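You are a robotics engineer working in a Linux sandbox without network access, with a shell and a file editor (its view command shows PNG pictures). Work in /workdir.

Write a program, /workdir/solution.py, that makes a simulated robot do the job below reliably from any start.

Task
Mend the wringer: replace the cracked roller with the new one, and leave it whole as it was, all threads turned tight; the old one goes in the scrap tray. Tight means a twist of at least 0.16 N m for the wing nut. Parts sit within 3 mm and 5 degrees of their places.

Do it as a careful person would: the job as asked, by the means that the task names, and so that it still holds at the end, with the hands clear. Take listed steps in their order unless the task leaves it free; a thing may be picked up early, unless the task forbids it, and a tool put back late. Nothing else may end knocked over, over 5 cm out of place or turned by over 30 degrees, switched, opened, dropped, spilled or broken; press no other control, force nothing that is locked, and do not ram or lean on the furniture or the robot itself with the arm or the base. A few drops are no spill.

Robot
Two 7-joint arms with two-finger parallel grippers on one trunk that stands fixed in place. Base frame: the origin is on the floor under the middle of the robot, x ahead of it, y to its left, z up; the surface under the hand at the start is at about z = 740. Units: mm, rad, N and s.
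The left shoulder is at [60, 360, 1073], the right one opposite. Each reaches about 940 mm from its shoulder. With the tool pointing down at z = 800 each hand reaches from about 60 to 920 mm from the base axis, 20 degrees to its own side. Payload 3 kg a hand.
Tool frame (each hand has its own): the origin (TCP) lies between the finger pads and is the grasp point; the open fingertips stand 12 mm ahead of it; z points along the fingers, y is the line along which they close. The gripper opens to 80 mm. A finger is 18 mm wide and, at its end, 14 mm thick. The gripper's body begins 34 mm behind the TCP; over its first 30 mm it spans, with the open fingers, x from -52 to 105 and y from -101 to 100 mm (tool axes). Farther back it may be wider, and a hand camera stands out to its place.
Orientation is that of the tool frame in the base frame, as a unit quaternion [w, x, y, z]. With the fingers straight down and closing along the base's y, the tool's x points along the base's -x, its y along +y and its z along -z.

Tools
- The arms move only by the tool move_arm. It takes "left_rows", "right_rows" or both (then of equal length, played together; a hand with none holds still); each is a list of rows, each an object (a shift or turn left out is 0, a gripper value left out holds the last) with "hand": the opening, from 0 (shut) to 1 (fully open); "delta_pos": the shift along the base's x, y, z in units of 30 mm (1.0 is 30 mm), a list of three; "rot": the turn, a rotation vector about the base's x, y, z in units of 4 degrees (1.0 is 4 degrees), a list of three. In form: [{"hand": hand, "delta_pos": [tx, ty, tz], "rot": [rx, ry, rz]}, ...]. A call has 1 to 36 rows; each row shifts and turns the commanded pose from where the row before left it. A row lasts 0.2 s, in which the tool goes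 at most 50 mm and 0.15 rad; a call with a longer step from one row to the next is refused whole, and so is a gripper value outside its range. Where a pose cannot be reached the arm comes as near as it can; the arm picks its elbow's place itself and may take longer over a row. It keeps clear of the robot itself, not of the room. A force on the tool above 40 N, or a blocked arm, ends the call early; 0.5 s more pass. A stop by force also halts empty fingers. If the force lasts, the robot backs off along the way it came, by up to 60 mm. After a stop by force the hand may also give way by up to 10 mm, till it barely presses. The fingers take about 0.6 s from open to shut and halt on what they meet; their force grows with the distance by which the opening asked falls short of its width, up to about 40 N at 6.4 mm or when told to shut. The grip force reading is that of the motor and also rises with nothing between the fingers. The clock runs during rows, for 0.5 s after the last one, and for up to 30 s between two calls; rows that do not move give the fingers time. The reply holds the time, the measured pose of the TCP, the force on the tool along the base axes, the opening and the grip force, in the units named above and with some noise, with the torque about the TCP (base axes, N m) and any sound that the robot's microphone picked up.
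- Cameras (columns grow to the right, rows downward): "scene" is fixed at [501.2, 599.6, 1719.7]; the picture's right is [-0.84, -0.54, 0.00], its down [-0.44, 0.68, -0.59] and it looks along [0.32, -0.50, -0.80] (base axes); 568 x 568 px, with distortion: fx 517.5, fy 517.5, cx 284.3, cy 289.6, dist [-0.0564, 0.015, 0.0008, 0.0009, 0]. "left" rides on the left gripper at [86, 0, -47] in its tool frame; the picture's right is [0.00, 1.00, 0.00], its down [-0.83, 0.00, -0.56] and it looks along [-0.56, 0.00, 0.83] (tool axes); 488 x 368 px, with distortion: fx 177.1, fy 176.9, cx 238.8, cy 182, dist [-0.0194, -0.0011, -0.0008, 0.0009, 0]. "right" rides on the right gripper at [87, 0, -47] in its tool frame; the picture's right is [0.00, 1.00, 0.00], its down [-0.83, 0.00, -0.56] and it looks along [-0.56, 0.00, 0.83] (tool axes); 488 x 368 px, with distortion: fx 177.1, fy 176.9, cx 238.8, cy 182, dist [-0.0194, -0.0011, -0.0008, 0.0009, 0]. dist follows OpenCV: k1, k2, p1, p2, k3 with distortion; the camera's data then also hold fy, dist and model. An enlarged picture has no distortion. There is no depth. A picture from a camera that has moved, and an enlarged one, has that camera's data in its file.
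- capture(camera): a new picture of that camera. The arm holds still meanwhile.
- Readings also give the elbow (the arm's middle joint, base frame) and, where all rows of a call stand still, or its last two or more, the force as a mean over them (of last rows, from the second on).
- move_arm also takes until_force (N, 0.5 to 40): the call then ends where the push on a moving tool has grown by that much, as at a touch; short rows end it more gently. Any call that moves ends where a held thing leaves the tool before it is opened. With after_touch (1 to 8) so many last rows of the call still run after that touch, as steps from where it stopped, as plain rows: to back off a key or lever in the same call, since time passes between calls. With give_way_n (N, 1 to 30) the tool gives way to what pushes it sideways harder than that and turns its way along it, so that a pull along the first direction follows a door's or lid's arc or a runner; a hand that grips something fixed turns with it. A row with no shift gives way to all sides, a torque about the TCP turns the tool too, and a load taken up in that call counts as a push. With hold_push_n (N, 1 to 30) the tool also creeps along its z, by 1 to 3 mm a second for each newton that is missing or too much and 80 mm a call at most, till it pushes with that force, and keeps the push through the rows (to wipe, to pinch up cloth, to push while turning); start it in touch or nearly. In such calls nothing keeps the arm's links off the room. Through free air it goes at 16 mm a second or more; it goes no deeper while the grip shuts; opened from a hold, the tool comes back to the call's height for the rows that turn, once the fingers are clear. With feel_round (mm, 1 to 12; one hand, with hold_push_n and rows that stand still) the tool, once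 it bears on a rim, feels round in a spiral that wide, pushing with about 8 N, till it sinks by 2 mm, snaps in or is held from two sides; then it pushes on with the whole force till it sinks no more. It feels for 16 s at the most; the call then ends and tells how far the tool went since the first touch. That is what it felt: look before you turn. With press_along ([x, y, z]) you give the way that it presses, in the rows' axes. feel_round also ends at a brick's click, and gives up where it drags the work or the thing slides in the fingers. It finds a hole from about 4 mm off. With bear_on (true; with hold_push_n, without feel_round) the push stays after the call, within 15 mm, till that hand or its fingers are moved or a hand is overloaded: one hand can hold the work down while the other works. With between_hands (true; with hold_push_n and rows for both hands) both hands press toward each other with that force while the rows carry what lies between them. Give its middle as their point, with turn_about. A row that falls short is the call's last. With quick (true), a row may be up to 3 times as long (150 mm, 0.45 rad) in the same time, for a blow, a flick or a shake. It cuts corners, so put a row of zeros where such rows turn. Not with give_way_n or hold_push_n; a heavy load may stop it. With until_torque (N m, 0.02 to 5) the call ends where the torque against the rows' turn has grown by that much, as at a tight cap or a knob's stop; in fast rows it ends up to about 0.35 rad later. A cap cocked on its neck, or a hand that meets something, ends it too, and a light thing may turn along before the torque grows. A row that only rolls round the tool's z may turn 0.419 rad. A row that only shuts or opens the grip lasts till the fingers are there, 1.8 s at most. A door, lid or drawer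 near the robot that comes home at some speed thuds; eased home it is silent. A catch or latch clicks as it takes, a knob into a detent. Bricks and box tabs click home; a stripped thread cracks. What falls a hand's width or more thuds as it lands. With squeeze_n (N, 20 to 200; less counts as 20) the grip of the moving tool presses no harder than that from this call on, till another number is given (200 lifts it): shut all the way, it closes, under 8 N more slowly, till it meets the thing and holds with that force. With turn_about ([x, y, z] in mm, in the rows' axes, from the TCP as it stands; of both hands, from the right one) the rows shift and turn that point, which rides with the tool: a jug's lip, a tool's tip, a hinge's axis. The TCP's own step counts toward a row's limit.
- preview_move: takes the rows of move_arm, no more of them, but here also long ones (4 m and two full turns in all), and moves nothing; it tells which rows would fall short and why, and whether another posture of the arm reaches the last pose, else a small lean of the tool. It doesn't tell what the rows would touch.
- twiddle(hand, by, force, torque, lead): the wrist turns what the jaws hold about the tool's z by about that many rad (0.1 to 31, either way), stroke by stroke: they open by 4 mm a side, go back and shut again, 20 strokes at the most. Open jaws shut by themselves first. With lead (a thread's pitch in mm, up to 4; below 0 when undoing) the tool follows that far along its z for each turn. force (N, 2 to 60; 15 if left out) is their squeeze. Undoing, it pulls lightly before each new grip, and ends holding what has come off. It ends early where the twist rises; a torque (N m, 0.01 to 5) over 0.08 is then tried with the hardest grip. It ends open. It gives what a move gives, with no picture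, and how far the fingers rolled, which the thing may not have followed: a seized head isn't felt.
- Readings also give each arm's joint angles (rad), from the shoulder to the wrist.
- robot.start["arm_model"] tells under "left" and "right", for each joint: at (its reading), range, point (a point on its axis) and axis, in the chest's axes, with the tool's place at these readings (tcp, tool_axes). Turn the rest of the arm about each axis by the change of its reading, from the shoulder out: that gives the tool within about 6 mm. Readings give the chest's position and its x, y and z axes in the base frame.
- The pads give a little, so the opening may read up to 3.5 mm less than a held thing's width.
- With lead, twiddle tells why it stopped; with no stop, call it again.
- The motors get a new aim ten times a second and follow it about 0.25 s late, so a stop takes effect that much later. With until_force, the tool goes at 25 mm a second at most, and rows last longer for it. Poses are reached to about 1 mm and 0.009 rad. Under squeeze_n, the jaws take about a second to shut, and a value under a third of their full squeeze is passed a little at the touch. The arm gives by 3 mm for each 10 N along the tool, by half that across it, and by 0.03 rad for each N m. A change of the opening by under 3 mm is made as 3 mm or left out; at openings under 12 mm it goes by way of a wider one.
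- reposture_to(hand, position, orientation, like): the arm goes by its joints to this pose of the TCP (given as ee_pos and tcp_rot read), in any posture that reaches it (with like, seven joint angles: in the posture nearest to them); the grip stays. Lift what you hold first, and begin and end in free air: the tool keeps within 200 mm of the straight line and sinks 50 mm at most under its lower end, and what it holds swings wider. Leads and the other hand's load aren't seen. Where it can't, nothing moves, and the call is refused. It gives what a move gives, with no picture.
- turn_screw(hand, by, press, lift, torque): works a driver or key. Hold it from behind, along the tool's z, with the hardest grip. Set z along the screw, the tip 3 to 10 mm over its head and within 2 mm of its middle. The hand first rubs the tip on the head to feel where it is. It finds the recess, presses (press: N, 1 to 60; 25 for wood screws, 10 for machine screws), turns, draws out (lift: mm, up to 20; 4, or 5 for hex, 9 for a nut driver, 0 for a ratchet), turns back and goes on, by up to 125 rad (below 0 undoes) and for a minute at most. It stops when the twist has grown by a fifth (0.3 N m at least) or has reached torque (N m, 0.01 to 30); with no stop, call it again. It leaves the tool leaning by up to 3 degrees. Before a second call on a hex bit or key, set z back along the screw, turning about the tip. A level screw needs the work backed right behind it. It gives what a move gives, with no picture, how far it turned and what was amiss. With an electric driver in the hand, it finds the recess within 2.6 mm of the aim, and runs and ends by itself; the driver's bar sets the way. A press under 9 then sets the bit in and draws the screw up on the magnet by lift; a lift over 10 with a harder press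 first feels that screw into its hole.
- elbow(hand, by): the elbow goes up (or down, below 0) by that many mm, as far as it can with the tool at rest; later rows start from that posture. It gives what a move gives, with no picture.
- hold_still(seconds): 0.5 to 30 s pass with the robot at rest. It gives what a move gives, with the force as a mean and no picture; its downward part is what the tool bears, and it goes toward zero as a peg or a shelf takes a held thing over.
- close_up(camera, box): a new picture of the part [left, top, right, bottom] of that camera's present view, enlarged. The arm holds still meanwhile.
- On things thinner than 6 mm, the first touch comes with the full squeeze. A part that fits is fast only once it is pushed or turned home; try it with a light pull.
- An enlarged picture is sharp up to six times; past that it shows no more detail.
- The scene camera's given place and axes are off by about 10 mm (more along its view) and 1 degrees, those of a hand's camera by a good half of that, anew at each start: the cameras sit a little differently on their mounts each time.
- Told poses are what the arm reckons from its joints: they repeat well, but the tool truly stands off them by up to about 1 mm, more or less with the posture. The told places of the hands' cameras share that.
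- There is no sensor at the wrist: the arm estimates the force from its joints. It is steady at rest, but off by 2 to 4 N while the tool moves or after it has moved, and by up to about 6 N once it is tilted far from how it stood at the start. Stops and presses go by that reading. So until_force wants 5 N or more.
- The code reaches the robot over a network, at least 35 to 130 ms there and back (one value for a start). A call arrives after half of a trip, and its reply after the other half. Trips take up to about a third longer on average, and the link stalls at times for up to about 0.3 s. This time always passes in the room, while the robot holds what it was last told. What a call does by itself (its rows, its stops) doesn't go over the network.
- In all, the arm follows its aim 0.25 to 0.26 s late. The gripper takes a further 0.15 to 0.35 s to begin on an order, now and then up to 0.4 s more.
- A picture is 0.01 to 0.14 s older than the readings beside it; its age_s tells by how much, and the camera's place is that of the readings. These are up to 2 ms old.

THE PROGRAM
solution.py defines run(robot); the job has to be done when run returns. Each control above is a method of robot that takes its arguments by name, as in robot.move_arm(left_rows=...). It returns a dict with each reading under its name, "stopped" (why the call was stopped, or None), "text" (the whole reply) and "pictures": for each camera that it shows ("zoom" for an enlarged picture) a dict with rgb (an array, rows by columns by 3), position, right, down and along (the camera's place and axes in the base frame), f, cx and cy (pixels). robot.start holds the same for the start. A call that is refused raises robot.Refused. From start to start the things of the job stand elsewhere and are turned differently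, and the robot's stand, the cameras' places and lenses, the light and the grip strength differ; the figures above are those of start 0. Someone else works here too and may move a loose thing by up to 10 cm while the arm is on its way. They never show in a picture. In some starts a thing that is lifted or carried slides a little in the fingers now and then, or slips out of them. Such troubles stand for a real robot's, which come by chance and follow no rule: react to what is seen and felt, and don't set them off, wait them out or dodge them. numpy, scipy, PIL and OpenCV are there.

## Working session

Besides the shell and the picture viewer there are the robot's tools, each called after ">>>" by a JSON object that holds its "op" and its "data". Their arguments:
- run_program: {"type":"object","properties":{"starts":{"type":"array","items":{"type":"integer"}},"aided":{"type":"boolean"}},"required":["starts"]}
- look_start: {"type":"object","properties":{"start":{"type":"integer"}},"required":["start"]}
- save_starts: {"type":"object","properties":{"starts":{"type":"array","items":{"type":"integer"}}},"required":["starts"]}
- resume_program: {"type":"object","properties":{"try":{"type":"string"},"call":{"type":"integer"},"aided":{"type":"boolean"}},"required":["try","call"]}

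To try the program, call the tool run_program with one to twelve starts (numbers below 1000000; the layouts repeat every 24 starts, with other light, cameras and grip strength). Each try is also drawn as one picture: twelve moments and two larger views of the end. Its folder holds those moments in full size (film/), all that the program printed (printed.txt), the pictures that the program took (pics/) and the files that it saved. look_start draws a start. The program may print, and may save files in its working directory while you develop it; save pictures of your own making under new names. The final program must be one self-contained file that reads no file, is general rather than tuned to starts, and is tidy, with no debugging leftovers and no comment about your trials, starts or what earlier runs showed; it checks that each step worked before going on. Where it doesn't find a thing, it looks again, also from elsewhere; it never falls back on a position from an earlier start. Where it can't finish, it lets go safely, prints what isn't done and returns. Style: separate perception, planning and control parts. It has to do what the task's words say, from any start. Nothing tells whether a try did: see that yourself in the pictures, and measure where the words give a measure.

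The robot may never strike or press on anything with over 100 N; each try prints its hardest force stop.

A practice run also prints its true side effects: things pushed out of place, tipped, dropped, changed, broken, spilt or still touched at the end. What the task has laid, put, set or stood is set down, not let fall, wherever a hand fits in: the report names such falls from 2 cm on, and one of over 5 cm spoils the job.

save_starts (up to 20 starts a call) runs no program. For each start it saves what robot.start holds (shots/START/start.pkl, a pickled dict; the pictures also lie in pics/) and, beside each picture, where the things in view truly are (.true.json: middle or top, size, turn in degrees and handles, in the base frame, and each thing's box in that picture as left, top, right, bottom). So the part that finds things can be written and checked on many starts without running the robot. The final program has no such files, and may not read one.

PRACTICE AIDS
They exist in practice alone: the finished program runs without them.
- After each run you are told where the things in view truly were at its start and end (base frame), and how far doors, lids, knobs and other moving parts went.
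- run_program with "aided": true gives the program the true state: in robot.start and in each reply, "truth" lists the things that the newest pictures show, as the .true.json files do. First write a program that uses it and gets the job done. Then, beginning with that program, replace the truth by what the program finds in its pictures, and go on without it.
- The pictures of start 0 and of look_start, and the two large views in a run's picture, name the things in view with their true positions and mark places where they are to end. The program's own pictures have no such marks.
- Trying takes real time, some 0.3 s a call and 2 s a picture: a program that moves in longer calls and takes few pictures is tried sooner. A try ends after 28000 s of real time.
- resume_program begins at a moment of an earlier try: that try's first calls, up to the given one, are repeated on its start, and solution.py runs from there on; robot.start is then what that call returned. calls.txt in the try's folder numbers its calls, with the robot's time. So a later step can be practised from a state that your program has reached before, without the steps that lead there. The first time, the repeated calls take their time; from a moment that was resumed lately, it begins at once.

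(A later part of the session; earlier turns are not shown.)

```bash
cd /workdir; wc -l src/*; cat src/5_control.py
```

```text
   219 src/1_geometry.py
   182 src/2_parts.py
   330 src/3_perception.py
   542 src/4_planning.py
   162 src/5_control.py
   684 src/6_job.py
  2119 total


# ======================================================================================
# Control
# ======================================================================================

ROW_MM, ROW_DEGREES, MOST_ROWS, FULL_OPENING = 30.0, 4.0, 36, 80.0


class Robot:
    """The robot's tools, its newest readings and its two arms."""

    def __init__(self, tools):
        self.tools, self.readings = tools, dict(tools.start)
        self.left, self.right = Arm(self, "left"), Arm(self, "right")
        self.arms = (self.left, self.right)

    def call(self, tool, **arguments):
        try:
            reply = getattr(self.tools, tool)(**arguments)
        except self.tools.Refused as refusal:
            raise Setback(f"{tool} was refused: {refusal}") from refusal
        self.readings.update(reply)
        return reply

    def other(self, arm):
        return self.right if arm is self.left else self.left

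    def scene(self):
        return View(self.call("capture", camera="scene")["pictures"]["scene"], Mount())


class Arm:
    """One arm with its fingers, its camera and the part that it carries.

    `aim` is the pose that it is commanded to, and `grip` the pose of its load in the tool.
    """

    def __init__(self, robot, name):
        self.robot, self.name = robot, name
        start = robot.readings
        shoulder = start["chest position"] + start["arm_model"][name]["point"][0] @ np.array(start["chest axes"])
        self.reach = Reach(shoulder)
        picture = start["pictures"][name]
        self.lens = View(picture, Mount())
        self.told_camera = inverse(self.pose) @ self.lens.told
        self.aim = self.pose
        self.load = self.hold = self.grip = None

    def reading(self, key):
        return np.array(self.robot.readings[f"{self.name}_{key}"], float)

    @property
    def pose(self):
        return make_pose(self.reading("ee_pos"), Rotation.from_quat(np.roll(self.reading("tcp_rot"), -1)).as_matrix())

    @property
    def gap(self):
        return float(self.reading("finger_gap"))

    @property
    def camera(self):
        """The camera's true pose in the tool."""
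        return self.told_camera @ self.lens.mount.pose

    def hand(self):
        return Thing(hand_shape(round(self.gap)), self.pose)

    def look(self, points=None):
        """A picture from this hand, enlarged round the points if there are any."""
        pixels = []
        if points is not None:
            self.lens.told = self.pose @ self.told_camera
            pixels, inside = self.lens.project(points)
            pixels = pixels[inside]
        if len(pixels):
            half = np.maximum(0.55 * np.ptp(pixels, axis=0) + 8, self.lens.size / 11)
            middle = (pixels.min(0) + pixels.max(0)) / 2
            corners = np.clip([middle - half, middle + half], 0, self.lens.size)
            picture = self.robot.call("close_up", camera=self.name, box=corners.astype(int).ravel().tolist())
        else:
            picture = self.robot.call("capture", camera=self.name)
        hands = [Thing(hand_front(round(self.gap) + 2), self.pose), self.robot.other(self).hand()]
        return View(next(iter(picture["pictures"].values())), self.lens.mount, hands)

    def rows(self, poses):
        rows = [{"delta_pos": ((place_of(after) - place_of(before)) / ROW_MM).tolist(),
                 "rot": (to_twist(after @ inverse(before))[3:] / ROW_DEGREES).tolist()}
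                for before, after in itertools.pairwise([self.aim, *poses])]
        return {f"{self.name}_rows": rows}

    def can_follow(self, stops):
        preview = self.robot.call("preview_move", **self.rows(self.reach.path([self.aim, *stops], 150, 30)))
        return "would meet" not in preview["text"]

    def play(self, poses, **until):
        """Goes through poses, one in each row; tells whether the force or torque in `until` ended that."""
        for first in range(0, len(poses), MOST_ROWS):
            part = poses[first:first + MOST_ROWS]
            stopped = self.robot.call("move_arm", **self.rows(part), **until)["stopped"]
            strayed = separation(self.pose, part[-1]) > 9
            self.aim = self.pose if stopped or strayed else part[-1]
            for arm in self.robot.arms:
                arm.follow_load()
            if stopped and until and "asked" in stopped:
                return True
            if stopped or strayed:
                raise Setback(stopped or f"the {self.name} hand fell short")
        return False

    def follow_load(self):
        part = self.load
        if part:
            part.pose = self.pose @ self.grip
            if self.gap < 2:
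                self.load, part.lost = None, True
                raise Setback(f"the {part.name} slipped out of the fingers")

    def move(self, *stops, step=40.0):
        """Moves through free air, which also shows how far the arm stands off its aim."""
        self.play([*self.reach.path([self.aim, *stops], step, min(step, 8)), stops[-1]])
        self.aim = blend(self.aim, self.pose, 0.4)

    def feel(self, target, force=7.0):
        """Moves slowly, and slower still near the end; tells whether a touch ended the move."""
        poses = self.reach.line(self.aim, target, 2, 2)
        return self.play(poses[1:-11:2] + poses[-11:], until_force=force)

    def rise(self, height):
        self.move(raised(self.aim, height), step=20)

    def roll(self, angle, pitch=0.0, step=23.0, **until):
        """Turns the tool about its own axis, counter-clockwise from above, along a thread."""
        angles = np.linspace(0, angle, int(np.ceil(abs(angle) / step)) + 1)[1:]
        return self.play([backed(self.aim, pitch * each / 360) @ turn(Z, -each) for each in angles], **until)

    def set_fingers(self, opening, **limit):
        self.robot.call("move_arm", **{f"{self.name}_rows": [{"hand": opening / FULL_OPENING}]}, **limit)

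    def open(self, opening):
        self.load = None
        if abs(self.gap - opening) > 3:
            self.set_fingers(opening)

    def close(self, width, gently=False):
        """Shuts the fingers; tells whether they met something of that width, or gently, anything at all."""
        self.set_fingers(0, squeeze_n=20 if gently else 200)
        return (6 if gently else width - 4.5) < self.gap < width + 3

    def is_anchored(self):
        """Tugs gently at what the fingers hold; tells whether that kept the hand down."""
        aim, height = self.aim, self.pose[2, 3]
        self.play(2 * [raised(aim, 4)])
        if self.pose[2, 3] > height + 2.5:
            return False
        self.play([aim])
        return True

    def twist_felt(self):
        """The torque about the vertical, at rest."""
        self.robot.call("hold_still", seconds=0.5)
        return self.reading("ft_torque")[2]
```

```bash
cd /workdir; cat src/6_job.py
```

```text
# ======================================================================================
# The job
# ======================================================================================

ATTEMPTS = 10
TIGHT_TORQUE = 0.5
NUT_OPENING = 54
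NUDGES = (0, 0), (1.1, 0), (-1.1, 0), (2.2, 0), (-2.2, 0), (0, 1), (0, -1)     # along the wringer and across it

# How far a pose may be off: in mm along a part, across it and upward, and in degrees about these
SPOTTED = (7, 7, 2), (1, 2, 5)
SIGHTED = (4, 4, 4), (4, 3, 3)
KNOWN = (3, 3, 0.5), (0.4, 0.4, 2)
KNOWN_BUT_LEVEL = (3, 3, 2), (1, 1.5, 2)
SEATED = (1, 1, 0.3), (0.3, 0.2, 0.4)


class Job:
    def __init__(self, tools):
        self.robot, self.world = Robot(tools), World()
        team = []
        team += [Planner(arm.reach, self.world, team) for arm in self.robot.arms]
        self.planners = dict(zip(self.robot.arms, team))
        self.studs = {}
        self.misses = self.nudges = None

    def steps(self):
        world = self.world
        return [("find the wringer", self.survey, None),
                *((f"take off the {part.name}", self.take_off, part) for part in world.built_in[:4]),
                ("put the cracked roller in the scrap tray", self.scrap, world.old_roller),
                *((f"fit the {part.name}", self.fit, part) for part in (world.new_roller, world.yoke, world.bar)),
                *((f"screw on the {nut.name}", self.screw_on, nut) for nut in world.nuts),
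                *((f"tighten the {nut.name}", self.tighten, nut) for nut in (*world.nuts, world.nuts[0])),
                ("check the work", self.check, None)]

    def run(self):
        steps = self.steps()
        for index, (name, step, part) in enumerate(steps):
            try:
                self.persist(name, step, part)
            except Failure as failure:
                self.let_go()
                print(f"Stopped: {failure}. Not done: {'; '.join(name for name, *_ in steps[index:])}.")
                return
        print("The wringer is mended.")

    def persist(self, name, step, part):
        self.misses, self.nudges = [], itertools.cycle(NUDGES)
        for _ in range(ATTEMPTS):
            try:
                return step(part) if part else step()
            except Setback as setback:
                print(f"Setback ({name}): {setback}.")
                for arm in self.robot.arms:
                    self.back_off(arm)
        raise Failure(f"could not {name}")

    def back_off(self, arm):
        for _ in range(2):
            try:
                if not arm.load and arm.gap < 50:
                    arm.open(NUT_OPENING)
                if arm.pose[2, 3] < self.world.table_height + 230:
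                    arm.move(arm.reach.eased(raised(arm.aim, 30) if arm.load else backed(arm.aim, 45)), step=15)
                return
            except Setback as setback:
                print(f"Setback (backing off): {setback}.")

    def let_go(self):
        for arm in sorted(self.robot.arms, key=lambda arm: arm.load is not None):
            try:
                if arm.load:
                    self.park(arm)
                self.send_home(arm)
            except (Setback, Failure) as trouble:
                print(f"The {arm.name} hand could not withdraw: {trouble}.")

    # Moving about

    def nearest_arm(self, place):
        return min(self.robot.arms, key=lambda arm: np.linalg.norm(place - arm.reach.shoulder))

    def surroundings(self, arm):
        """What moves with a hand, and what it has to keep clear of."""
        movers = [(arm.hand().shape, IDENTITY)] + ([(arm.load.shape, arm.grip)] if arm.load else [])
        return movers, [*self.world.things(arm.load), self.robot.other(arm).hand()]

    def way_to(self, arm, target):
        planner, trip = self.planners[arm], (arm.aim, target, *self.surroundings(arm))
        return (arm.load and planner.carrying_route(*trip, arm.load)) or planner.route(*trip)

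    def travel(self, arm, target):
        stops = self.way_to(arm, target)
        if stops is None:
            raise Setback(f"no clear way for the {arm.name} hand")
        arm.move(*stops, step=25 if arm.load else 42)

    def send_home(self, arm):
        if separation(arm.pose, arm.reach.home) > 10:
            self.travel(arm, arm.reach.home)

    def view_from(self, arm, target, wish, points=None):
        """Brings the camera to look at a point; None if it cannot get there."""
        barred = []
        for _ in range(6):
            tool = self.planners[arm].viewpoint(arm.camera, target, wish, *self.surroundings(arm), barred)
            if tool is None:
                break
            stops = self.way_to(arm, tool)
            if stops and arm.can_follow(stops):
                arm.move(*stops, step=25 if arm.load else 42)
                return arm.look(points)
            barred.append(tool)
        return None

    # Finding things

    def survey(self):
        world, wringer = self.world, Thing(self.world.whole_wringer(), None)
        wide = self.first_look(wringer)
        world.set_wringer(wringer.pose)
        found = []
        for arm in self.robot.arms:
            self.calibrate_camera(arm, wringer)
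            found.append(wringer.pose)
            self.send_home(arm)
            wide.append(arm.look())
        world.set_wringer(blend(*found, 0.5))
        world.table = TableTop(wide, world.frame)
        for part in (world.new_roller, world.tray, world.rack):
            fits = [self.fit_spotted(view, part, place_of(view.pose) + 150 * X, 380) for view in wide]
            pose, quality = max(fits, key=lambda fit: fit[1])
            if quality > GOOD_SUPPORT + 0.1:
                part.pose = pose
        for part in (world.new_roller, world.tray):
            if part.pose is None:
                self.search(part)
        world.square_rack()
        world.kept_free = self.planners[self.nearest_arm(place_of(world.new_roller.pose))].regrasp_places()

    def first_look(self, wringer):
        """Looks from high up till the wringer is found; gives the pictures."""
        views = []
        for x, y, tilt in ((610, 280, 8), (560, 200, 0), (640, 380, 12)):
            for arm in self.robot.arms:
                arm.move(shift(x, arm.reach.side * y, 1130) @ turn(Y, tilt) @ DOWN)
                views.append(arm.look())
            guesses = spot_wringer(views) + spot_wringer([*views, self.robot.scene()])
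            fits = [best_fit([view], wringer.shape, guesses, freedom((12, 15, 8), (0.5, 0.5, 2.5)))
                    for view in views[-2:]]
            pose, quality = max(fits, key=lambda fit: fit[1])
            if quality > GOOD_SUPPORT + 0.05:
                wringer.pose = shift(*pose[:2, 3], TABLE_HEIGHT) @ turn(Z, heading(pose))
                return views
        raise Failure("the wringer is nowhere in sight")

    def calibrate_camera(self, arm, wringer):
        side, views = arm.reach.side, []
        self.send_home(self.robot.other(arm))
        for azimuth, dip, along in ((50, 56, 115), (0, 34, -20), (-20, 62, 115), (-90, 38, 115),
                                    (-130, 66, 20), (-175, 56, 115)):
            target = transform(wringer.pose, (side * along, 0, 130))
            near = wringer.points()[np.linalg.norm(wringer.points() - target, axis=1) < 170]
            views.append(self.view_from(arm, target, (side * azimuth, dip, 220), near))
        if calibrate([view for view in views if view], wringer, arm.lens.mount) < 0.7:
            raise Setback(f"the {arm.name} camera does not agree with itself")

    def fit_spotted(self, view, part, centre, radius):
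        scenery = self.world.things(part)
        places = spot(view, part.kind, centre, radius, self.world.table_height, scenery)
        guesses = [place @ part.shape.resting(0) for place in places if self.world.table.margin(place_of(place)) > -80]
        return best_fit([view], part.outline, guesses, freedom(*SPOTTED), scenery)

    def match(self, views, part, guesses, doubt):
        """The best fit of a part from some guesses, and its support."""
        leeway = level_freedom(guesses[0], *doubt)
        if part.kind is NUT:
            leeway[5] = 10
        return best_fit(views, part.outline, guesses, leeway, self.world.things(part))

    def refit(self, views, part, guesses, doubt):
        """Takes a part's pose from views, if its outline is there; tells whether it was."""
        pose, quality = self.match(views, part, guesses, doubt)
        if quality > GOOD_SUPPORT:
            part.pose, part.lost = pose, False
        return quality > GOOD_SUPPORT

    def confirm(self, arm, part):
        """Looks whether a part is still about where it was, and refines its pose."""
        guesses, doubt = [part.pose], KNOWN
        if self.world.is_seated(part):
            doubt = SEATED
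        elif part.kind.round:
            guesses, doubt = [part.pose, raised(part.pose, RACK.patch[2])], KNOWN_BUT_LEVEL
        part.lost = not self.refit([arm.look(part.points())], part, guesses, doubt)
        return not part.lost

    def search(self, part):
        """Looks for a part round its last place, and then all over the table."""
        world = self.world
        places = [place_of(world.frame.pose) + (-40, y, 0) for y in (330, -330, 0)]
        if part.pose is not None:
            places = 2 * [np.r_[part.pose[:2, 3], world.table_height]] + places
        for place, azimuth in zip(2 * places, itertools.cycle((0, -80))):
            arm = self.nearest_arm(place)
            if not self.robot.other(arm).load:
                self.send_home(self.robot.other(arm))
            view = self.view_from(arm, place, (arm.reach.side * azimuth, 64, 330))
            fits = self.sightings(arm, view, part, place) if view else []
            if any(self.verify(arm, part, *fit) for fit in fits[:2]):
                return
        raise Failure(f"the {part.name} is nowhere in sight")

    def sightings(self, arm, view, part, place):
        """The poses that a part may have in a view, each with an enlarged picture, the likeliest first."""
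        world, kind = self.world, part.kind
        headings = range(0, 360, 30) if kind is NUT else (0, 180)
        places = [where for floor in world.floors(part)
                  for where in spot(view, kind, place, 260, floor, world.things(part), count=4)
                  if floor == world.table_height or world.bar.distance(place_of(where)) < 8]
        candidates = [[[where @ turn(Z, angle) @ kind.shape.resting(roll) for angle in headings if roll or angle < 180]
                       for roll in kind.rests] for where in places]
        if part.seat is not None and part.pose is not None and separation(world.seat_of(part), part.pose) < 200:
            candidates.append([[pose] for pose in world.perches(part)])
        fits = []
        for attitudes in candidates:
            close = arm.look(Thing(part.shape, attitudes[-1][0]).points())
            pose, quality = max((self.match([close], part, guesses, SPOTTED) for guesses in attitudes),
                                key=lambda fit: fit[1])
            fits.append((quality, pose, close))
        return [(pose, close) for quality, pose, close in sorted(fits, key=lambda fit: -fit[0])
                if quality > GOOD_SUPPORT and world.can_rest(part, pose, 20)]

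    def verify(self, arm, part, pose, first):
        """Looks at a sighting from another side too; tells whether the part is there."""
        world = self.world
        azimuth = tool_yaw(arm.pose) + arm.reach.side * (70 if arm.reach.twist(arm.pose) < 0 else -70)
        second = self.view_from(arm, place_of(pose), (azimuth, 58, 160 + part.shape.radius),
                                Thing(part.shape, pose).points())
        pose, quality = self.match([first, second] if second else [first], part, [pose], SIGHTED)
        if quality < (GOOD_SUPPORT if part.kind is NUT else SURE_SUPPORT) or not world.can_rest(part, pose, 9):
            return False
        part.pose, part.lost = pose, False
        if world.is_seated(part) and part.kind is not NUT:
            part.pose = world.seat_of(part)
        elif -6 < part.bottom() - world.table_height < 2:
            part.pose = world.settled(part)
        return True

    def revisit(self, *parts):
        """Looks from above whether parts still lie where they did, and searches for those that do not."""
        place = place_of(parts[0].pose)
        arm = self.nearest_arm(place)
        self.send_home(self.robot.other(arm))
        view = self.view_from(arm, place, (0, 64, 260), parts[0].points())
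        for part in parts:
            if not (view and self.refit([view], part, [part.pose], KNOWN)):
                self.search(part)

    # Picking and placing

    def holder(self, part):
        return next((arm for arm in self.robot.arms if arm.load is part), None)

    def tidy_up(self):
        """Sets down what the hands hold, and finds what is lost."""
        for arm in self.robot.arms:
            if arm.load:
                self.park(arm)
        for part in self.world.parts:
            if part.lost:
                self.search(part)

    def make_room(self, part):
        """Moves a neighbour away from a part that no hand can get at."""
        for other in self.world.neighbours(part):
            if any(planner.grasp(other, False)[0] < np.inf for planner in self.planners.values()):
                return self.park(self.pick(other, to_deliver=False), [(part, 105)])
        part.lost = True
        raise Setback(f"no hand can take the {part.name} as it lies")

    def approach(self, part, to_deliver):
        """Brings the better hand over a part, and looks; gives the arm and its hold."""
        for _ in range(4):
            self.tidy_up()
            plans = {arm: self.planners[arm].grasp(part, to_deliver, self.misses) for arm in self.robot.arms}
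            arm = min(plans, key=lambda arm: plans[arm][0] + 0.05 * abs(part.pose[1, 3] - arm.reach.shoulder[1]))
            cost, hold, pose = plans[arm]
            if cost == np.inf:
                self.make_room(part)
                continue
            self.send_home(self.robot.other(arm))
            arm.open(hold.opening)
            self.travel(arm, backed(pose @ hold.pose, LOOK_BACK))
            part.pose = pose
            if self.confirm(arm, part) and separation(part.pose, pose) < 6:
                if hold.low:
                    part.pose = shift(*part.pose[:2, 3] - pose[:2, 3]) @ pose
                return arm, hold
        raise Setback(f"the {part.name} does not stay where it is seen")

    def close_on(self, arm, part, tool, width, low=False):
        """Brings the open hand round a part, and grips it. Fingers that go low feel for the face beneath."""
        play = arm.hand().shape.bottom(tool) - (part.bottom() if low else self.world.table_height)
        try:
            arm.move(backed(tool, 32), step=15)
            if arm.feel(raised(tool, -play - 3.5) if play < 2 else tool):
                if arm.pose[2, 3] > tool[2, 3] + 3:
< truncated lines 312-357 >
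...ose
        arm.grip[1, 3] = inverse(hold.pose)[1, 3]
        height = 25 if self.world.is_aside(part) else part.kind.entry + 18
        if arm.feel(raised(arm.aim, height), 25):
            arm.open(hold.opening)
            part.lost = True
            raise Setback(f"the {part.name} is stuck")
        self.inspect_grip(arm)
        return arm

    def inspect_grip(self, arm):
        """Measures how the load lies in the fingers; tells whether it could be made out."""
        part = arm.load
        view = arm.look(part.points())
        tool = view.told @ inverse(arm.told_camera)
        part.pose = tool @ arm.grip
        if part.kind is NUT:
            guesses = [part.pose @ turn(Z, angle) for angle in (0, 25, -25)]
            leeway = freedom((1.5, 1, 2), (2, 4, 10))
        else:
            guesses = [tool @ turn(Y, angle) @ arm.grip for angle in (0, 6, -6, 14, -14)]
            leeway = freedom((0.1, 0.5, 2), (0.5, 3, 0.5))
        pose, quality = best_fit([view], part.outline, guesses, leeway, self.world.things(part))
        if quality < GOOD_SUPPORT:
            return False
        if part.kind is not NUT:
            pose = pose @ shift((inverse(pose) @ tool)[0, 3] - inverse(arm.grip)[0, 3])
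        change = to_twist(inverse(part.pose) @ pose)
        if part.kind is NUT or abs(change[2]) > 2 or abs(change[4]) > 2:
            part.pose, arm.grip = pose, inverse(tool) @ pose
        return True

    def hover(self, arm, goal, height):
        """Carries the load to a height above a goal; tells whether it is seen to lie well in the fingers."""
        self.travel(arm, raised(goal, height) @ inverse(arm.grip))
        seen = self.inspect_grip(arm)
        if not arm.reach.can_leave(goal @ inverse(arm.grip)):
            raise Setback(f"the {arm.load.name} has turned too far in the fingers")
        arm.move(raised(goal, height) @ inverse(arm.grip), step=15)
        return seen

    def lower(self, arm, goal, force=7.0):
        """Lowers the load till it bears on something; gives its height above the goal."""
        if not arm.feel(raised(goal, -10) @ inverse(arm.grip), force):
            return -np.inf
        return arm.load.pose[2, 3] - goal[2, 3]

    @staticmethod
    def release(arm):
        """Lets go and withdraws. A part that was turned over is left slowly and sideways, lest it tip back."""
        turned_over = arm.load and arm.hold.overturns
        arm.open(round(arm.gap + 12))
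        if turned_over:
            across, _, along = arm.aim[:3, :3].T
            arm.move(shift(*-15 * unit(along + 0.8 * across[2] * across)) @ arm.aim, step=3)
        arm.move(backed(arm.aim, 25), backed(arm.aim, LOOK_BACK), step=20)

    def park(self, arm, avoid=()):
        """Sets the load down on the table, upright if the hand allows it."""
        part, planner, opening = arm.load, self.planners[arm], round(arm.gap + 12)
        goal = planner.parking(part, arm.grip, opening, avoid)[1]
        if goal is None:
            raise Failure(f"no room on the table for the {part.name}")
        self.hover(arm, goal, 30)
        if self.lower(arm, goal) > 8:
            elsewhere = planner.parking(part, arm.grip, opening, [*avoid, (Thing(part.shape, goal), 0)])[1]
            if elsewhere is not None:
                goal = elsewhere
                arm.rise(30)
                self.hover(arm, goal, 30)
                self.lower(arm, goal)
        if arm.hold.low:
            arm.rise(0.8)
        self.release(arm)
        place = shift(*part.pose[:2, 3], self.world.table_height) @ turn(Z, heading(goal))
        part.pose = place @ part.shape.resting(landing(part.kind, goal)[0])
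        if (slant(goal) > 5 and not part.kind.round) or not self.confirm(arm, part):
            part.lost = True
            self.search(part)

    def fetch(self, part):
        """Gets a part into a hand that can take it where it is to go; gives that arm and the goal."""
        for _ in range(8):
            arm = self.holder(part) or self.pick(part, to_deliver=True)
            goal = self.planners[arm].arrival(part, arm.grip)[1] if arm.hold.delivers else None
            if goal is not None:
                return arm, goal
            self.park(arm)
        raise Failure(f"no grip on the {part.name} will do")

    def give_up_grip(self, arm, reason):
        self.park(arm)
        raise Setback(reason)

    # The steps

    def take_off(self, part):
        if part.lost:
            self.search(part)
        if self.holder(part):
            self.park(self.holder(part))
        elif part.kind is NUT and self.world.on_stud(part):
            self.park(self.unscrew(part))
        elif not self.world.is_aside(part):
            self.park(self.pick(part, to_deliver=False))

    def scrap(self, roller):
        world, tray = self.world, self.world.tray
        if roller.lost:
            self.search(roller)
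        if not self.holder(roller):
            self.revisit(tray)
            if world.in_tray(roller):
                return
        arm, goal = self.fetch(roller)
        self.send_home(self.robot.other(arm))
        self.hover(arm, goal, 40)
        in_tray = inverse(tray.pose) @ goal
        if not self.confirm(arm, tray):
            self.search(tray)
            raise Setback("the tray was not under the cracked roller")
        goal = tray.pose @ in_tray
        arm.move(raised(goal, 34) @ inverse(arm.grip), step=15)
        if self.lower(arm, goal) > 14:
            arm.rise(30)
            self.give_up_grip(arm, "the cracked roller came down on the tray's rim")
        self.release(arm)
        for part in (roller, tray):
            if not self.confirm(arm, part):
                self.search(part)
        if not world.in_tray(roller):
            raise Setback("the cracked roller is not in the tray")

    def sight(self, watcher, part, wishes, leeway):
        """Measures from one end of the wringer how a part stands to it; tells whether both were seen."""
        frame, side, views = self.world.frame, watcher.reach.side, []
        target = transform(frame.pose, (side * 112, 0, 160))
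        near = transform(frame.pose, [(side * x, y, z) for x in (30, 160) for y in (-40, 40) for z in (80, 215)])
        for azimuth, dip in wishes:
            view = self.view_from(watcher, target, (heading(frame.pose) - 90 + side * azimuth, dip, 210), near)
            if view:
                view.mount = Mount(view.mount.pose)
                views.append(view)
        if not views:
            return False
        others = self.world.things(part, frame)
        align(views, [frame], {view.mount: freedom(1.5, 0.2) for view in views}, 2, [part, *others])
        pose, quality = best_fit(views, part.outline, [part.pose], leeway, [frame, *others])
        if min(quality, support(views, [frame], [part, *others])) < GOOD_SUPPORT:
            return False
        part.pose = pose
        return True

    def fit(self, part):
        if part.lost:
            self.search(part)
        if not self.holder(part) and self.world.is_seated(part):
            return
        arm, goal = self.fetch(part)
        watcher, wishes = self.robot.other(arm), ((-85, 40), (-25, 36))
        self.hover(arm, goal, part.kind.entry + 18)
        if not self.sight(watcher, part, wishes, freedom((3, 0.8, 1.5), (0.3, 1, 0.25))):
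            self.send_home(watcher)
            self.give_up_grip(arm, f"the {part.name} cannot be made out over the wringer")
        arm.grip = inverse(arm.pose) @ part.pose
        self.insert(arm, goal)
        part.lost = not self.sight(watcher, part, wishes[::-1], freedom(2, (0.5, 1, 0.5)))
        if part.lost or not self.world.is_seated(part):
            raise Setback(f"the {part.name} does not sit in its place")

    def insert(self, arm, goal):
        """Lowers the load into its seat; where it catches on a rim, tries again a little to the side."""
        part, entry, grip = arm.load, arm.load.kind.entry, arm.grip
        for x, y in itertools.islice(self.nudges, len(NUDGES)):
            aim = shift(*self.world.frame.pose[:3, :3] @ (x, y, 0)) @ goal
            arm.move(raised(aim, entry + 4) @ inverse(grip), step=15)
            height = self.lower(arm, aim)
            if 2.5 < height < 0.3 * entry:
                height = self.lower(arm, aim, 10)
            if height < 2.5:
                return self.release(arm)
            arm.rise(entry + 6 - height)
            if height < entry - 4 and not (self.inspect_grip(arm) and np.allclose(arm.grip, grip)):
                raise Setback(f"the {part.name} caught by one end and turned in the fingers")
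        raise Setback(f"the {part.name} does not go in")

    # Wing nuts

    def nut_arm(self, nut):
        return next(arm for arm in self.robot.arms if self.planners[arm].serves(nut))

    def nut_height(self, nut):
        return nut.pose[2, 3] - self.world.seat_of(nut)[2, 3]

    def nut_grasp(self, nut, twist):
        """The upright tool pose with this twist on a nut's stud, its fingertips just over the bar."""
        place = shift(*nut.pose[:2, 3], self.world.seat_of(nut)[2, 3] + 3.5)
        return self.nut_arm(nut).reach.twisted(place @ DOWN, twist)

    def take_hold(self, nut, way):
        """Measures a nut on its stud from two sides and grips it for turning one way (1 undoes).

        Gives the angle of the first stroke.
        """
        arm = self.nut_arm(nut)
        sense = way * arm.reach.side
        self.send_home(self.robot.other(arm))
        arm.open(NUT_OPENING)
        self.travel(arm, raised(self.nut_grasp(nut, 90 * sense), 55))
        views = [arm.look(nut.points())]
        arm.roll(-180 * way)
        views.append(arm.look(nut.points()))
        guesses = [nut.pose @ turn(Z, angle) for angle in range(0, 180, 30)]
        if not self.refit(views, nut, guesses, ((1, 1, 2), (0.3, 0.3, 10))):
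            nut.lost = True
            raise Setback(f"the {nut.name} is not seen on its stud")
        self.studs.setdefault(nut, place_of(nut.pose))
        stroke = 50 + (way * (tool_yaw(self.nut_grasp(nut, 90 * sense)) - heading(nut.pose)) - 50) % 180
        self.close_on(arm, nut, self.nut_grasp(nut, (90 - stroke) * sense), NUT.width)
        return stroke

    def stroke(self, nut, angle, step=23.0, **until):
        """Turns the gripped nut along its thread; tells whether the torque in `until` ended that."""
        arm = self.nut_arm(nut)
        start = arm.reach.twist(arm.pose)
        stopped = arm.roll(angle, THREAD_PITCH, step, **until)
        turned = arm.reach.side * (arm.reach.twist(arm.pose) - start)
        nut.pose = nut.pose @ turn(Z, turned) @ shift(z=THREAD_PITCH * turned / 360)
        return stopped

    def regrip(self, nut, way):
        """Opens, goes back half a turn and grips again."""
        arm = self.nut_arm(nut)
        arm.open(NUT_OPENING)
        arm.roll(-180 * way)
        arm.play([self.nut_grasp(nut, -90 * way * arm.reach.side)])
        if not arm.close(NUT.width):
            nut.lost = True
            raise Setback(f"the fingers missed the {nut.name}")

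    def lifts_off(self, nut):
        """Tugs at a gripped nut that may be past the end of its thread; if it comes, the hand carries it."""
        arm = self.nut_arm(nut)
        grip = inverse(arm.pose) @ nut.pose
        if self.nut_height(nut) < NUT.entry - 1.5 or arm.is_anchored():
            return False
        arm.load, arm.hold, arm.grip = nut, Hold(0, inverse(grip), NUT.width, delivers=True), grip
        arm.rise(25)
        self.inspect_grip(arm)
        return True

    def unscrew(self, nut):
        """Undoes a nut till it comes off; gives the arm that holds it."""
        angle = self.take_hold(nut, 1)
        if not self.lifts_off(nut):
            self.stroke(nut, angle)
            while not self.lifts_off(nut):
                if self.nut_height(nut) > NUT.entry + 3:
                    raise Setback(f"the {nut.name} does not come off")
                self.regrip(nut, 1)
                self.stroke(nut, 180)
        return self.nut_arm(nut)

    def start_thread(self, nut):
        """Sets a nut on the tip of its stud and turns it till the thread has caught."""
        arm, _ = self.fetch(nut)
        stud = shift(*self.studs[nut][:2], self.world.seat_of(nut)[2, 3])
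        goal = stud @ turn(Z, heading(arm.reach.twisted(stud @ DOWN, 135 * arm.reach.side) @ arm.grip))
        if not self.hover(arm, goal, NUT.entry + 18):
            self.give_up_grip(arm, f"the {nut.name} does not lie well in the fingers")
        if abs(self.lower(arm, goal, 6) - NUT.entry) > 4:
            raise Setback(f"the {nut.name} is not on the tip of its stud")
        touch = raised(goal, nut.pose[2, 3] - goal[2, 3] - 0.6)
        arm.play([touch @ turn(Z, angle) @ shift(z=THREAD_PITCH * angle / 360) @ inverse(arm.grip)
                  for angle in np.linspace(0, -270, 35)])
        if not arm.is_anchored():
            raise Setback(f"the thread of the {nut.name} did not catch")
        nut.pose = shift(*stud[:2, 3], nut.pose[2, 3]) @ turn(Z, heading(nut.pose))
        arm.open(NUT_OPENING)
        arm.rise(40)

    def screw_on(self, nut):
        """Runs a nut down its stud, almost to the bar."""
        if nut.lost:
            self.search(nut)
        if self.holder(nut) or not self.world.on_stud(nut):
            self.start_thread(nut)
        arm, angle = self.nut_arm(nut), self.take_hold(nut, -1)
        while not self.stroke(nut, -angle, until_torque=TIGHT_TORQUE) and self.nut_height(nut) > 2.6:
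            self.regrip(nut, -1)
            angle = 180
        anchored = arm.is_anchored()
        arm.open(NUT_OPENING)
        arm.rise(40)
        if not anchored:
            nut.lost = True
            raise Setback(f"the {nut.name} is not on its thread")

    def tighten(self, nut):
        """Turns a nut till it resists, and then on by small steps till the twist is there at rest."""
        arm, angle = self.nut_arm(nut), self.take_hold(nut, -1)
        slack = arm.twist_felt()
        while not self.stroke(nut, -angle, 5, until_torque=TIGHT_TORQUE) and self.nut_height(nut) > -3:
            self.regrip(nut, -1)
            angle = 180
        for _ in range(20):
            twist = arm.twist_felt() - slack
            if twist > TIGHT_TORQUE:
                break
            self.stroke(nut, -2)
        arm.open(NUT_OPENING)
        arm.rise(55)
        if self.nut_height(nut) > 1.8 or twist <= TIGHT_TORQUE:
            raise Setback(f"the {nut.name} is not tight yet")

    def check(self):
        """Takes a last look at the tray and withdraws."""
        roller = self.world.old_roller
        if not (roller.lost or self.holder(roller)):
            self.revisit(self.world.tray, roller)
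        if roller.lost or self.holder(roller) or not self.world.in_tray(roller):
            self.scrap(roller)
        for arm in self.robot.arms:
            self.send_home(arm)


def run(robot):
    Job(robot).run()
```

```bash
cd /workdir; sed -n 308,360p src/6_job.py; cat harness.py; cat lg.py
```

```text
        try:
            arm.move(backed(tool, 32), step=15)
            if arm.feel(raised(tool, -play - 3.5) if play < 2 else tool):
                if arm.pose[2, 3] > tool[2, 3] + 3:
                    raise Setback(f"the fingers met something beside the {part.name}")
                arm.move(shift(*tool[:2, 3] - arm.aim[:2, 3], -0.3 if low else 0.8) @ arm.aim)
            if not arm.close(width, gently=low):
                raise Setback(f"the fingers missed the {part.name}")
        except Setback:
            part.lost = True
            self.misses.append(tool)
            raise

    @staticmethod
    def bear_on(arm, part, tool):
        """Presses the shut fingers on the top of a part."""
        arm.move(backed(tool, 20), step=15)
        if not arm.feel(raised(tool, -14)):
            part.lost = True
            raise Setback(f"the fingers missed the {part.name}")
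        arm.play([raised(arm.aim, -2.5)])

    def slide_clear(self, arm, part, hold):
        """Slides a part along the table, to where it can be gripped well."""
        planner, tool = self.planners[arm], part.pose @ hold.pose
        way = planner.slide(part, tool, hold.opening, planner.clear_slides(part))[1]
        if way is None:
            return
        if hold.width:
            self.close_on(arm, part, tool, hold.width)
            arm.play([raised(arm.aim, 1)])
        else:
            self.bear_on(arm, part, tool)
        start, part.lost = place_of(arm.pose), True
        arm.feel(shift(*way) @ arm.aim, 12 if hold.width else 22)
        part.pose = shift(*(place_of(arm.pose) - start)[:2]) @ part.pose
        self.release(arm)
        self.confirm(arm, part)

    def pick(self, part, to_deliver):
        """Takes a part and lifts it clear; gives the arm that holds it."""
        for _ in range(4):
            arm, hold = self.approach(part, to_deliver)
            if hold.lifts:
                break
            self.slide_clear(arm, part, hold)
        else:
            raise Setback(f"the {part.name} does not come clear")
        self.close_on(arm, part, part.pose @ hold.pose, hold.width, hold.low)
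        arm.load, arm.hold, arm.grip = part, hold, inverse(arm.pose) @ part.pose
        arm.grip[1, 3] = inverse(hold.pose)[1, 3]
        height = 25 if self.world.is_aside(part) else part.kind.entry + 18
        if arm.feel(raised(arm.aim, height), 25):


# ---- development harness (not part of the final program) ----
import sys, pickle, time, traceback, os
from PIL import Image
np.set_printoptions(precision=1,suppress=True,linewidth=200)
RESUME=None
_S={'calls':0,'pic':0,'truth':{}}
def _f(p): return f"[{p[0,3]:.1f} {p[1,3]:.1f} {p[2,3]:.1f}|{heading(p):.1f} p{np.degrees(np.arcsin(np.clip(p[2,0],-1,1))):.1f} r{np.degrees(np.arcsin(np.clip(p[2,1],-1,1))):.1f}]"
def _overlay(v,things,scenery):
    im=np.clip(np.exp(v.colours)-30,0,255).astype(np.uint8)
    for e in visible_edges([v],things,scenery):
        s=e.spreads(.3); o,c=e.match(s)
        for p,oo,cc,ss in zip(e.pixels,o,c,s):
            cv2.circle(im,tuple(map(int,np.round(p*16))),12,(0,255,255) if cc>0 and abs(oo)<ss else (255,0,255),-1,cv2.LINE_AA,4)
    return im[::-1,::-1]
_call=Robot.call
def _logcall(self,tool,**a):
    r=_call(self,tool,**a); _S['calls']+=1
    for t in r.get('truth') or []: _S['truth'].setdefault(t['name'],{})[t['centre'][1]>_S.get('y0',0) if t['name']=='wing nut' else 0]=t
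    if tool=='move_arm':
        h='left' if 'left_rows' in a else 'right'; arm=getattr(self,h); ex=''
        for ln in r['text'].split('\n'):
            if 'sound' in ln or 'heard' in ln or 'reach' in ln: ex+=' !!'+ln[:110]
        print(f"  .{_S['calls']} t{r['time_s']:.0f} {h[0]} n{len(a[h+'_rows'])} {place_of(arm.pose)} y{tool_yaw(arm.pose):.1f} F{arm.reading('force')} Tz{arm.reading('ft_torque')[2]:.2f} g{arm.gap} j7={arm.reading('joint angles')[6]:.2f} {(r['stopped'] or '')[:150]}{ex}")
    if tool=='preview_move' and ('short' in r['text'] or _S.get('pv',0)<1): _S['pv']=1; print('  preview',[k for k in r if k!='text'],r['text'][:330].replace('\n',' '))
    if tool=='hold_still': print('  . still',r['left_ft_torque'][2],r['right_ft_torque'][2])
    return r
Robot.call=_logcall
_bf=best_fit
def best_fit(views,shape,guesses,leeway,scenery=()):
    t0=time.process_time(); p,q=_bf(views,shape,guesses,leeway,scenery); _S['pic']+=1; n=_S['pic']
    name={id(k.rim or k.shape):nm for nm,k in (('roller',NEW_ROLLER),('roller',OLD_ROLLER),('yoke',YOKE),('bar',BAR),('nut',NUT),('tray',TRAY),('rack',RACK))}.get(id(shape),'wringer')
    who=sys._getframe(1).f_code.co_name; who=sys._getframe(3).f_code.co_name if who=='match' else who
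    if p is not None:
        print(f"  fit{n} {who} {name} q={q:.2f} {_f(p)} from {_f(guesses[0])} n{len(guesses)} {time.process_time()-t0:.1f}s")
        if who not in('calibrate','fit_spotted','first_look') or q<0.6 and name=='wringer':
            Image.fromarray(np.concatenate([_overlay(v,[Thing(shape,p)],scenery) for v in views],1)).save(f'fit{n}.jpg',quality=90)
            def light(v):
                w=object.__new__(View); w.__dict__.update(v.__dict__); w.colours=v.colours.astype(np.float16); w.hands=[(t.shape.prisms,t.pose) for t in v.hands]; w.mount=v.mount.pose; return w.__dict__
            pickle.dump(([light(v) for v in views],name,guesses,leeway,[(t.shape.prisms,t.pose) for t in scenery],p,q),open(f'fit{n}.pkl','wb'))
    return p,q
_cal=calibrate
def calibrate(views,wringer,mount):
    q=_cal(views,wringer,mount); print(f'CAL q={q:.2f}',_f(wringer.pose),np.round(to_twist(mount.pose),2).tolist()); return q
def _state(job):
    w=job.world
    return dict(calls=_S['calls'],poses=[t.pose for t in _all(w)],table=w.table and w.table.__dict__,mounts=[a.lens.mount.pose for a in job.robot.arms],
                studs=[job.studs.get(n) for n in w.nuts],start=_S['start'],kept=w.kept_free)
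def _all(w): return [w.frame,*w.built_in,w.new_roller,w.tray,w.rack,w.crank]
_persist=Job.persist
def _logpersist(self,name,step,part):
    k=_S['k']=_S.get('k',-1)+1
    if RESUME and k<RESUME[1]: return
    if STOP and k>=STOP: return
    print(f"STEP {k} {name} call {_S['calls']} t={self.robot.readings['time_s']}")
    if k: pickle.dump(_state(self),open(f'state{k}.pkl','wb'))
    _persist(self,name,step,part)
    _S['y0']=self.world.frame.pose[1,3]
    if part is not None:
        nm='wing nut' if part.kind is NUT else part.name
        print('   done',_f(part.pose),'truth',[(t['centre'],t['yaw'],t['tilt']) for t in _S['truth'].get(nm,{}).values()])
Job.persist=_logpersist
STOP=None
SEQ=None
DRILL=None
_steps=Job.steps
def _seqsteps(self):
    s=_steps(self); return [s[k] for k in SEQ] if SEQ else s
Job.steps=_seqsteps
_play=Arm.play
def _trace(name):
    f=getattr(Job,name)
    def g(self,*a): print('TRACE',name,[getattr(x,'name',getattr(x,'width','')) for x in a]); return f(self,*a)
    setattr(Job,name,g)
for _n in('make_room','slide_clear'): _trace(_n)
def _drillplay(self,poses,**until):
    part=self.load
    if DRILL and part and len(poses)>4 and sys._getframe(2).f_code.co_name in('travel','view_from') and _S.get('dropped')!=_S['k']:
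        rng=_S.setdefault('rng',np.random.default_rng(int(abs(_S['start']['left_ee_pos'][0]*10+_S['start']['right_ee_pos'][1]*1e4))+DRILL[2]))
        if rng.random()<DRILL[part.kind is not NUT]/100:
            _S['dropped']=_S['k']; n=rng.integers(2,len(poses)-1)
            if DRILL[2]>=1000:
                want=_S['job'].world.frame.pose[0,3]-rng.uniform(70,105); d=[abs((p@self.grip)[0,3]-want)+max(abs((p@self.grip)[1,3]-_S['job'].world.frame.pose[1,3])-(200 if part.kind is NUT else 60),0) for p in poses[:-1]]; n=max(int(np.argmin(d))+1,2); n=min(n,len(poses)-1)
            _play(self,poses[:n]); print('DRILL drop',part.name,_f(part.pose))
            tw=poses[n]@turn(X,rng.uniform(-8,8))@turn(Y,rng.uniform(-8,8)) if part.kind is NUT else poses[n]
            rows=self.rows([poses[n-1],poses[n-1],poses[n-1],blend(poses[n-1],tw,.34),blend(poses[n-1],tw,.67),tw]); rows[self.name+'_rows'][0]['hand']=(self.gap+16)/80
            try: self.robot.call('move_arm',**rows)
            except Setback as e: print('drill',e)
            self.aim=self.pose; self.set_fingers(0); self.follow_load()
            poses=poses[n:]
    return _play(self,poses,**until)
Arm.play=_drillplay
def run(robot):
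    out=sys.stdout; sys.stdout=open('log.txt','w',buffering=1)
    try:
        if RESUME:
            st=pickle.load(open(f'/workdir/runs/{RESUME[0]}/state{RESUME[1]}.pkl','rb')); now=dict(robot.start)
            class P:
                start=st['start']
                def __getattr__(s,k): return getattr(robot,k)
            job=Job(P()); job.robot.readings.update(now); _S['calls']=st['calls']; _S['start']=st['start']
            for t,p in zip(_all(job.world),st['poses']): t.pose=p
            job.world.table=object.__new__(TableTop); job.world.table.__dict__.update(st['table'])
            for a,m in zip(job.robot.arms,st['mounts']): a.lens.mount.pose=m
            for a in job.robot.arms: a.aim=a.pose
            job.world.square_rack(); job.world.kept_free=st.get('kept',[])
            job.studs={n:s for n,s in zip(job.world.nuts,st['studs']) if s is not None}
        else:
            _S['start']=dict(robot.start); job=Job(robot)
        _S['job']=job; job.run()
    except Exception:
        traceback.print_exc(file=sys.stdout); print('CRASH')
    sys.stdout=out
    for ln in open('log.txt'):
        if ln.startswith(('Setback','Stopped','The ','CRASH','DRILL','TRACE')): print(ln.rstrip()[:200])
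import sys,re
# lg.py run from_step to_step [-m] : log between steps (-m: without moves)
d=sys.argv[1]; a=int(sys.argv[2]); b=int(sys.argv[3]); m='-m' in sys.argv
n=[int(x[2:]) for x in sys.argv if x.startswith('-n')]
on=False;k=0
for ln in open(f'/workdir/runs/{d}/log.txt'):
    if ln.startswith('STEP'): on=a<=int(ln.split()[1])<=b
    if on and not (m and ln.startswith('  .') and 'stopped' not in ln and '!!' not in ln):
        ln=re.sub(r'stopped in row (\d+) \(\w+ hand\):',r'STOP\1',ln).replace('; the commanded pose is now the measured one','').replace('the force on the tool changed by as much as was asked','force')
        ln=re.sub(r'\[ +','[',re.sub(' +',' ',ln))
        print(ln.rstrip()[:230]); k+=1
        if n and k>=n[0]: break
```

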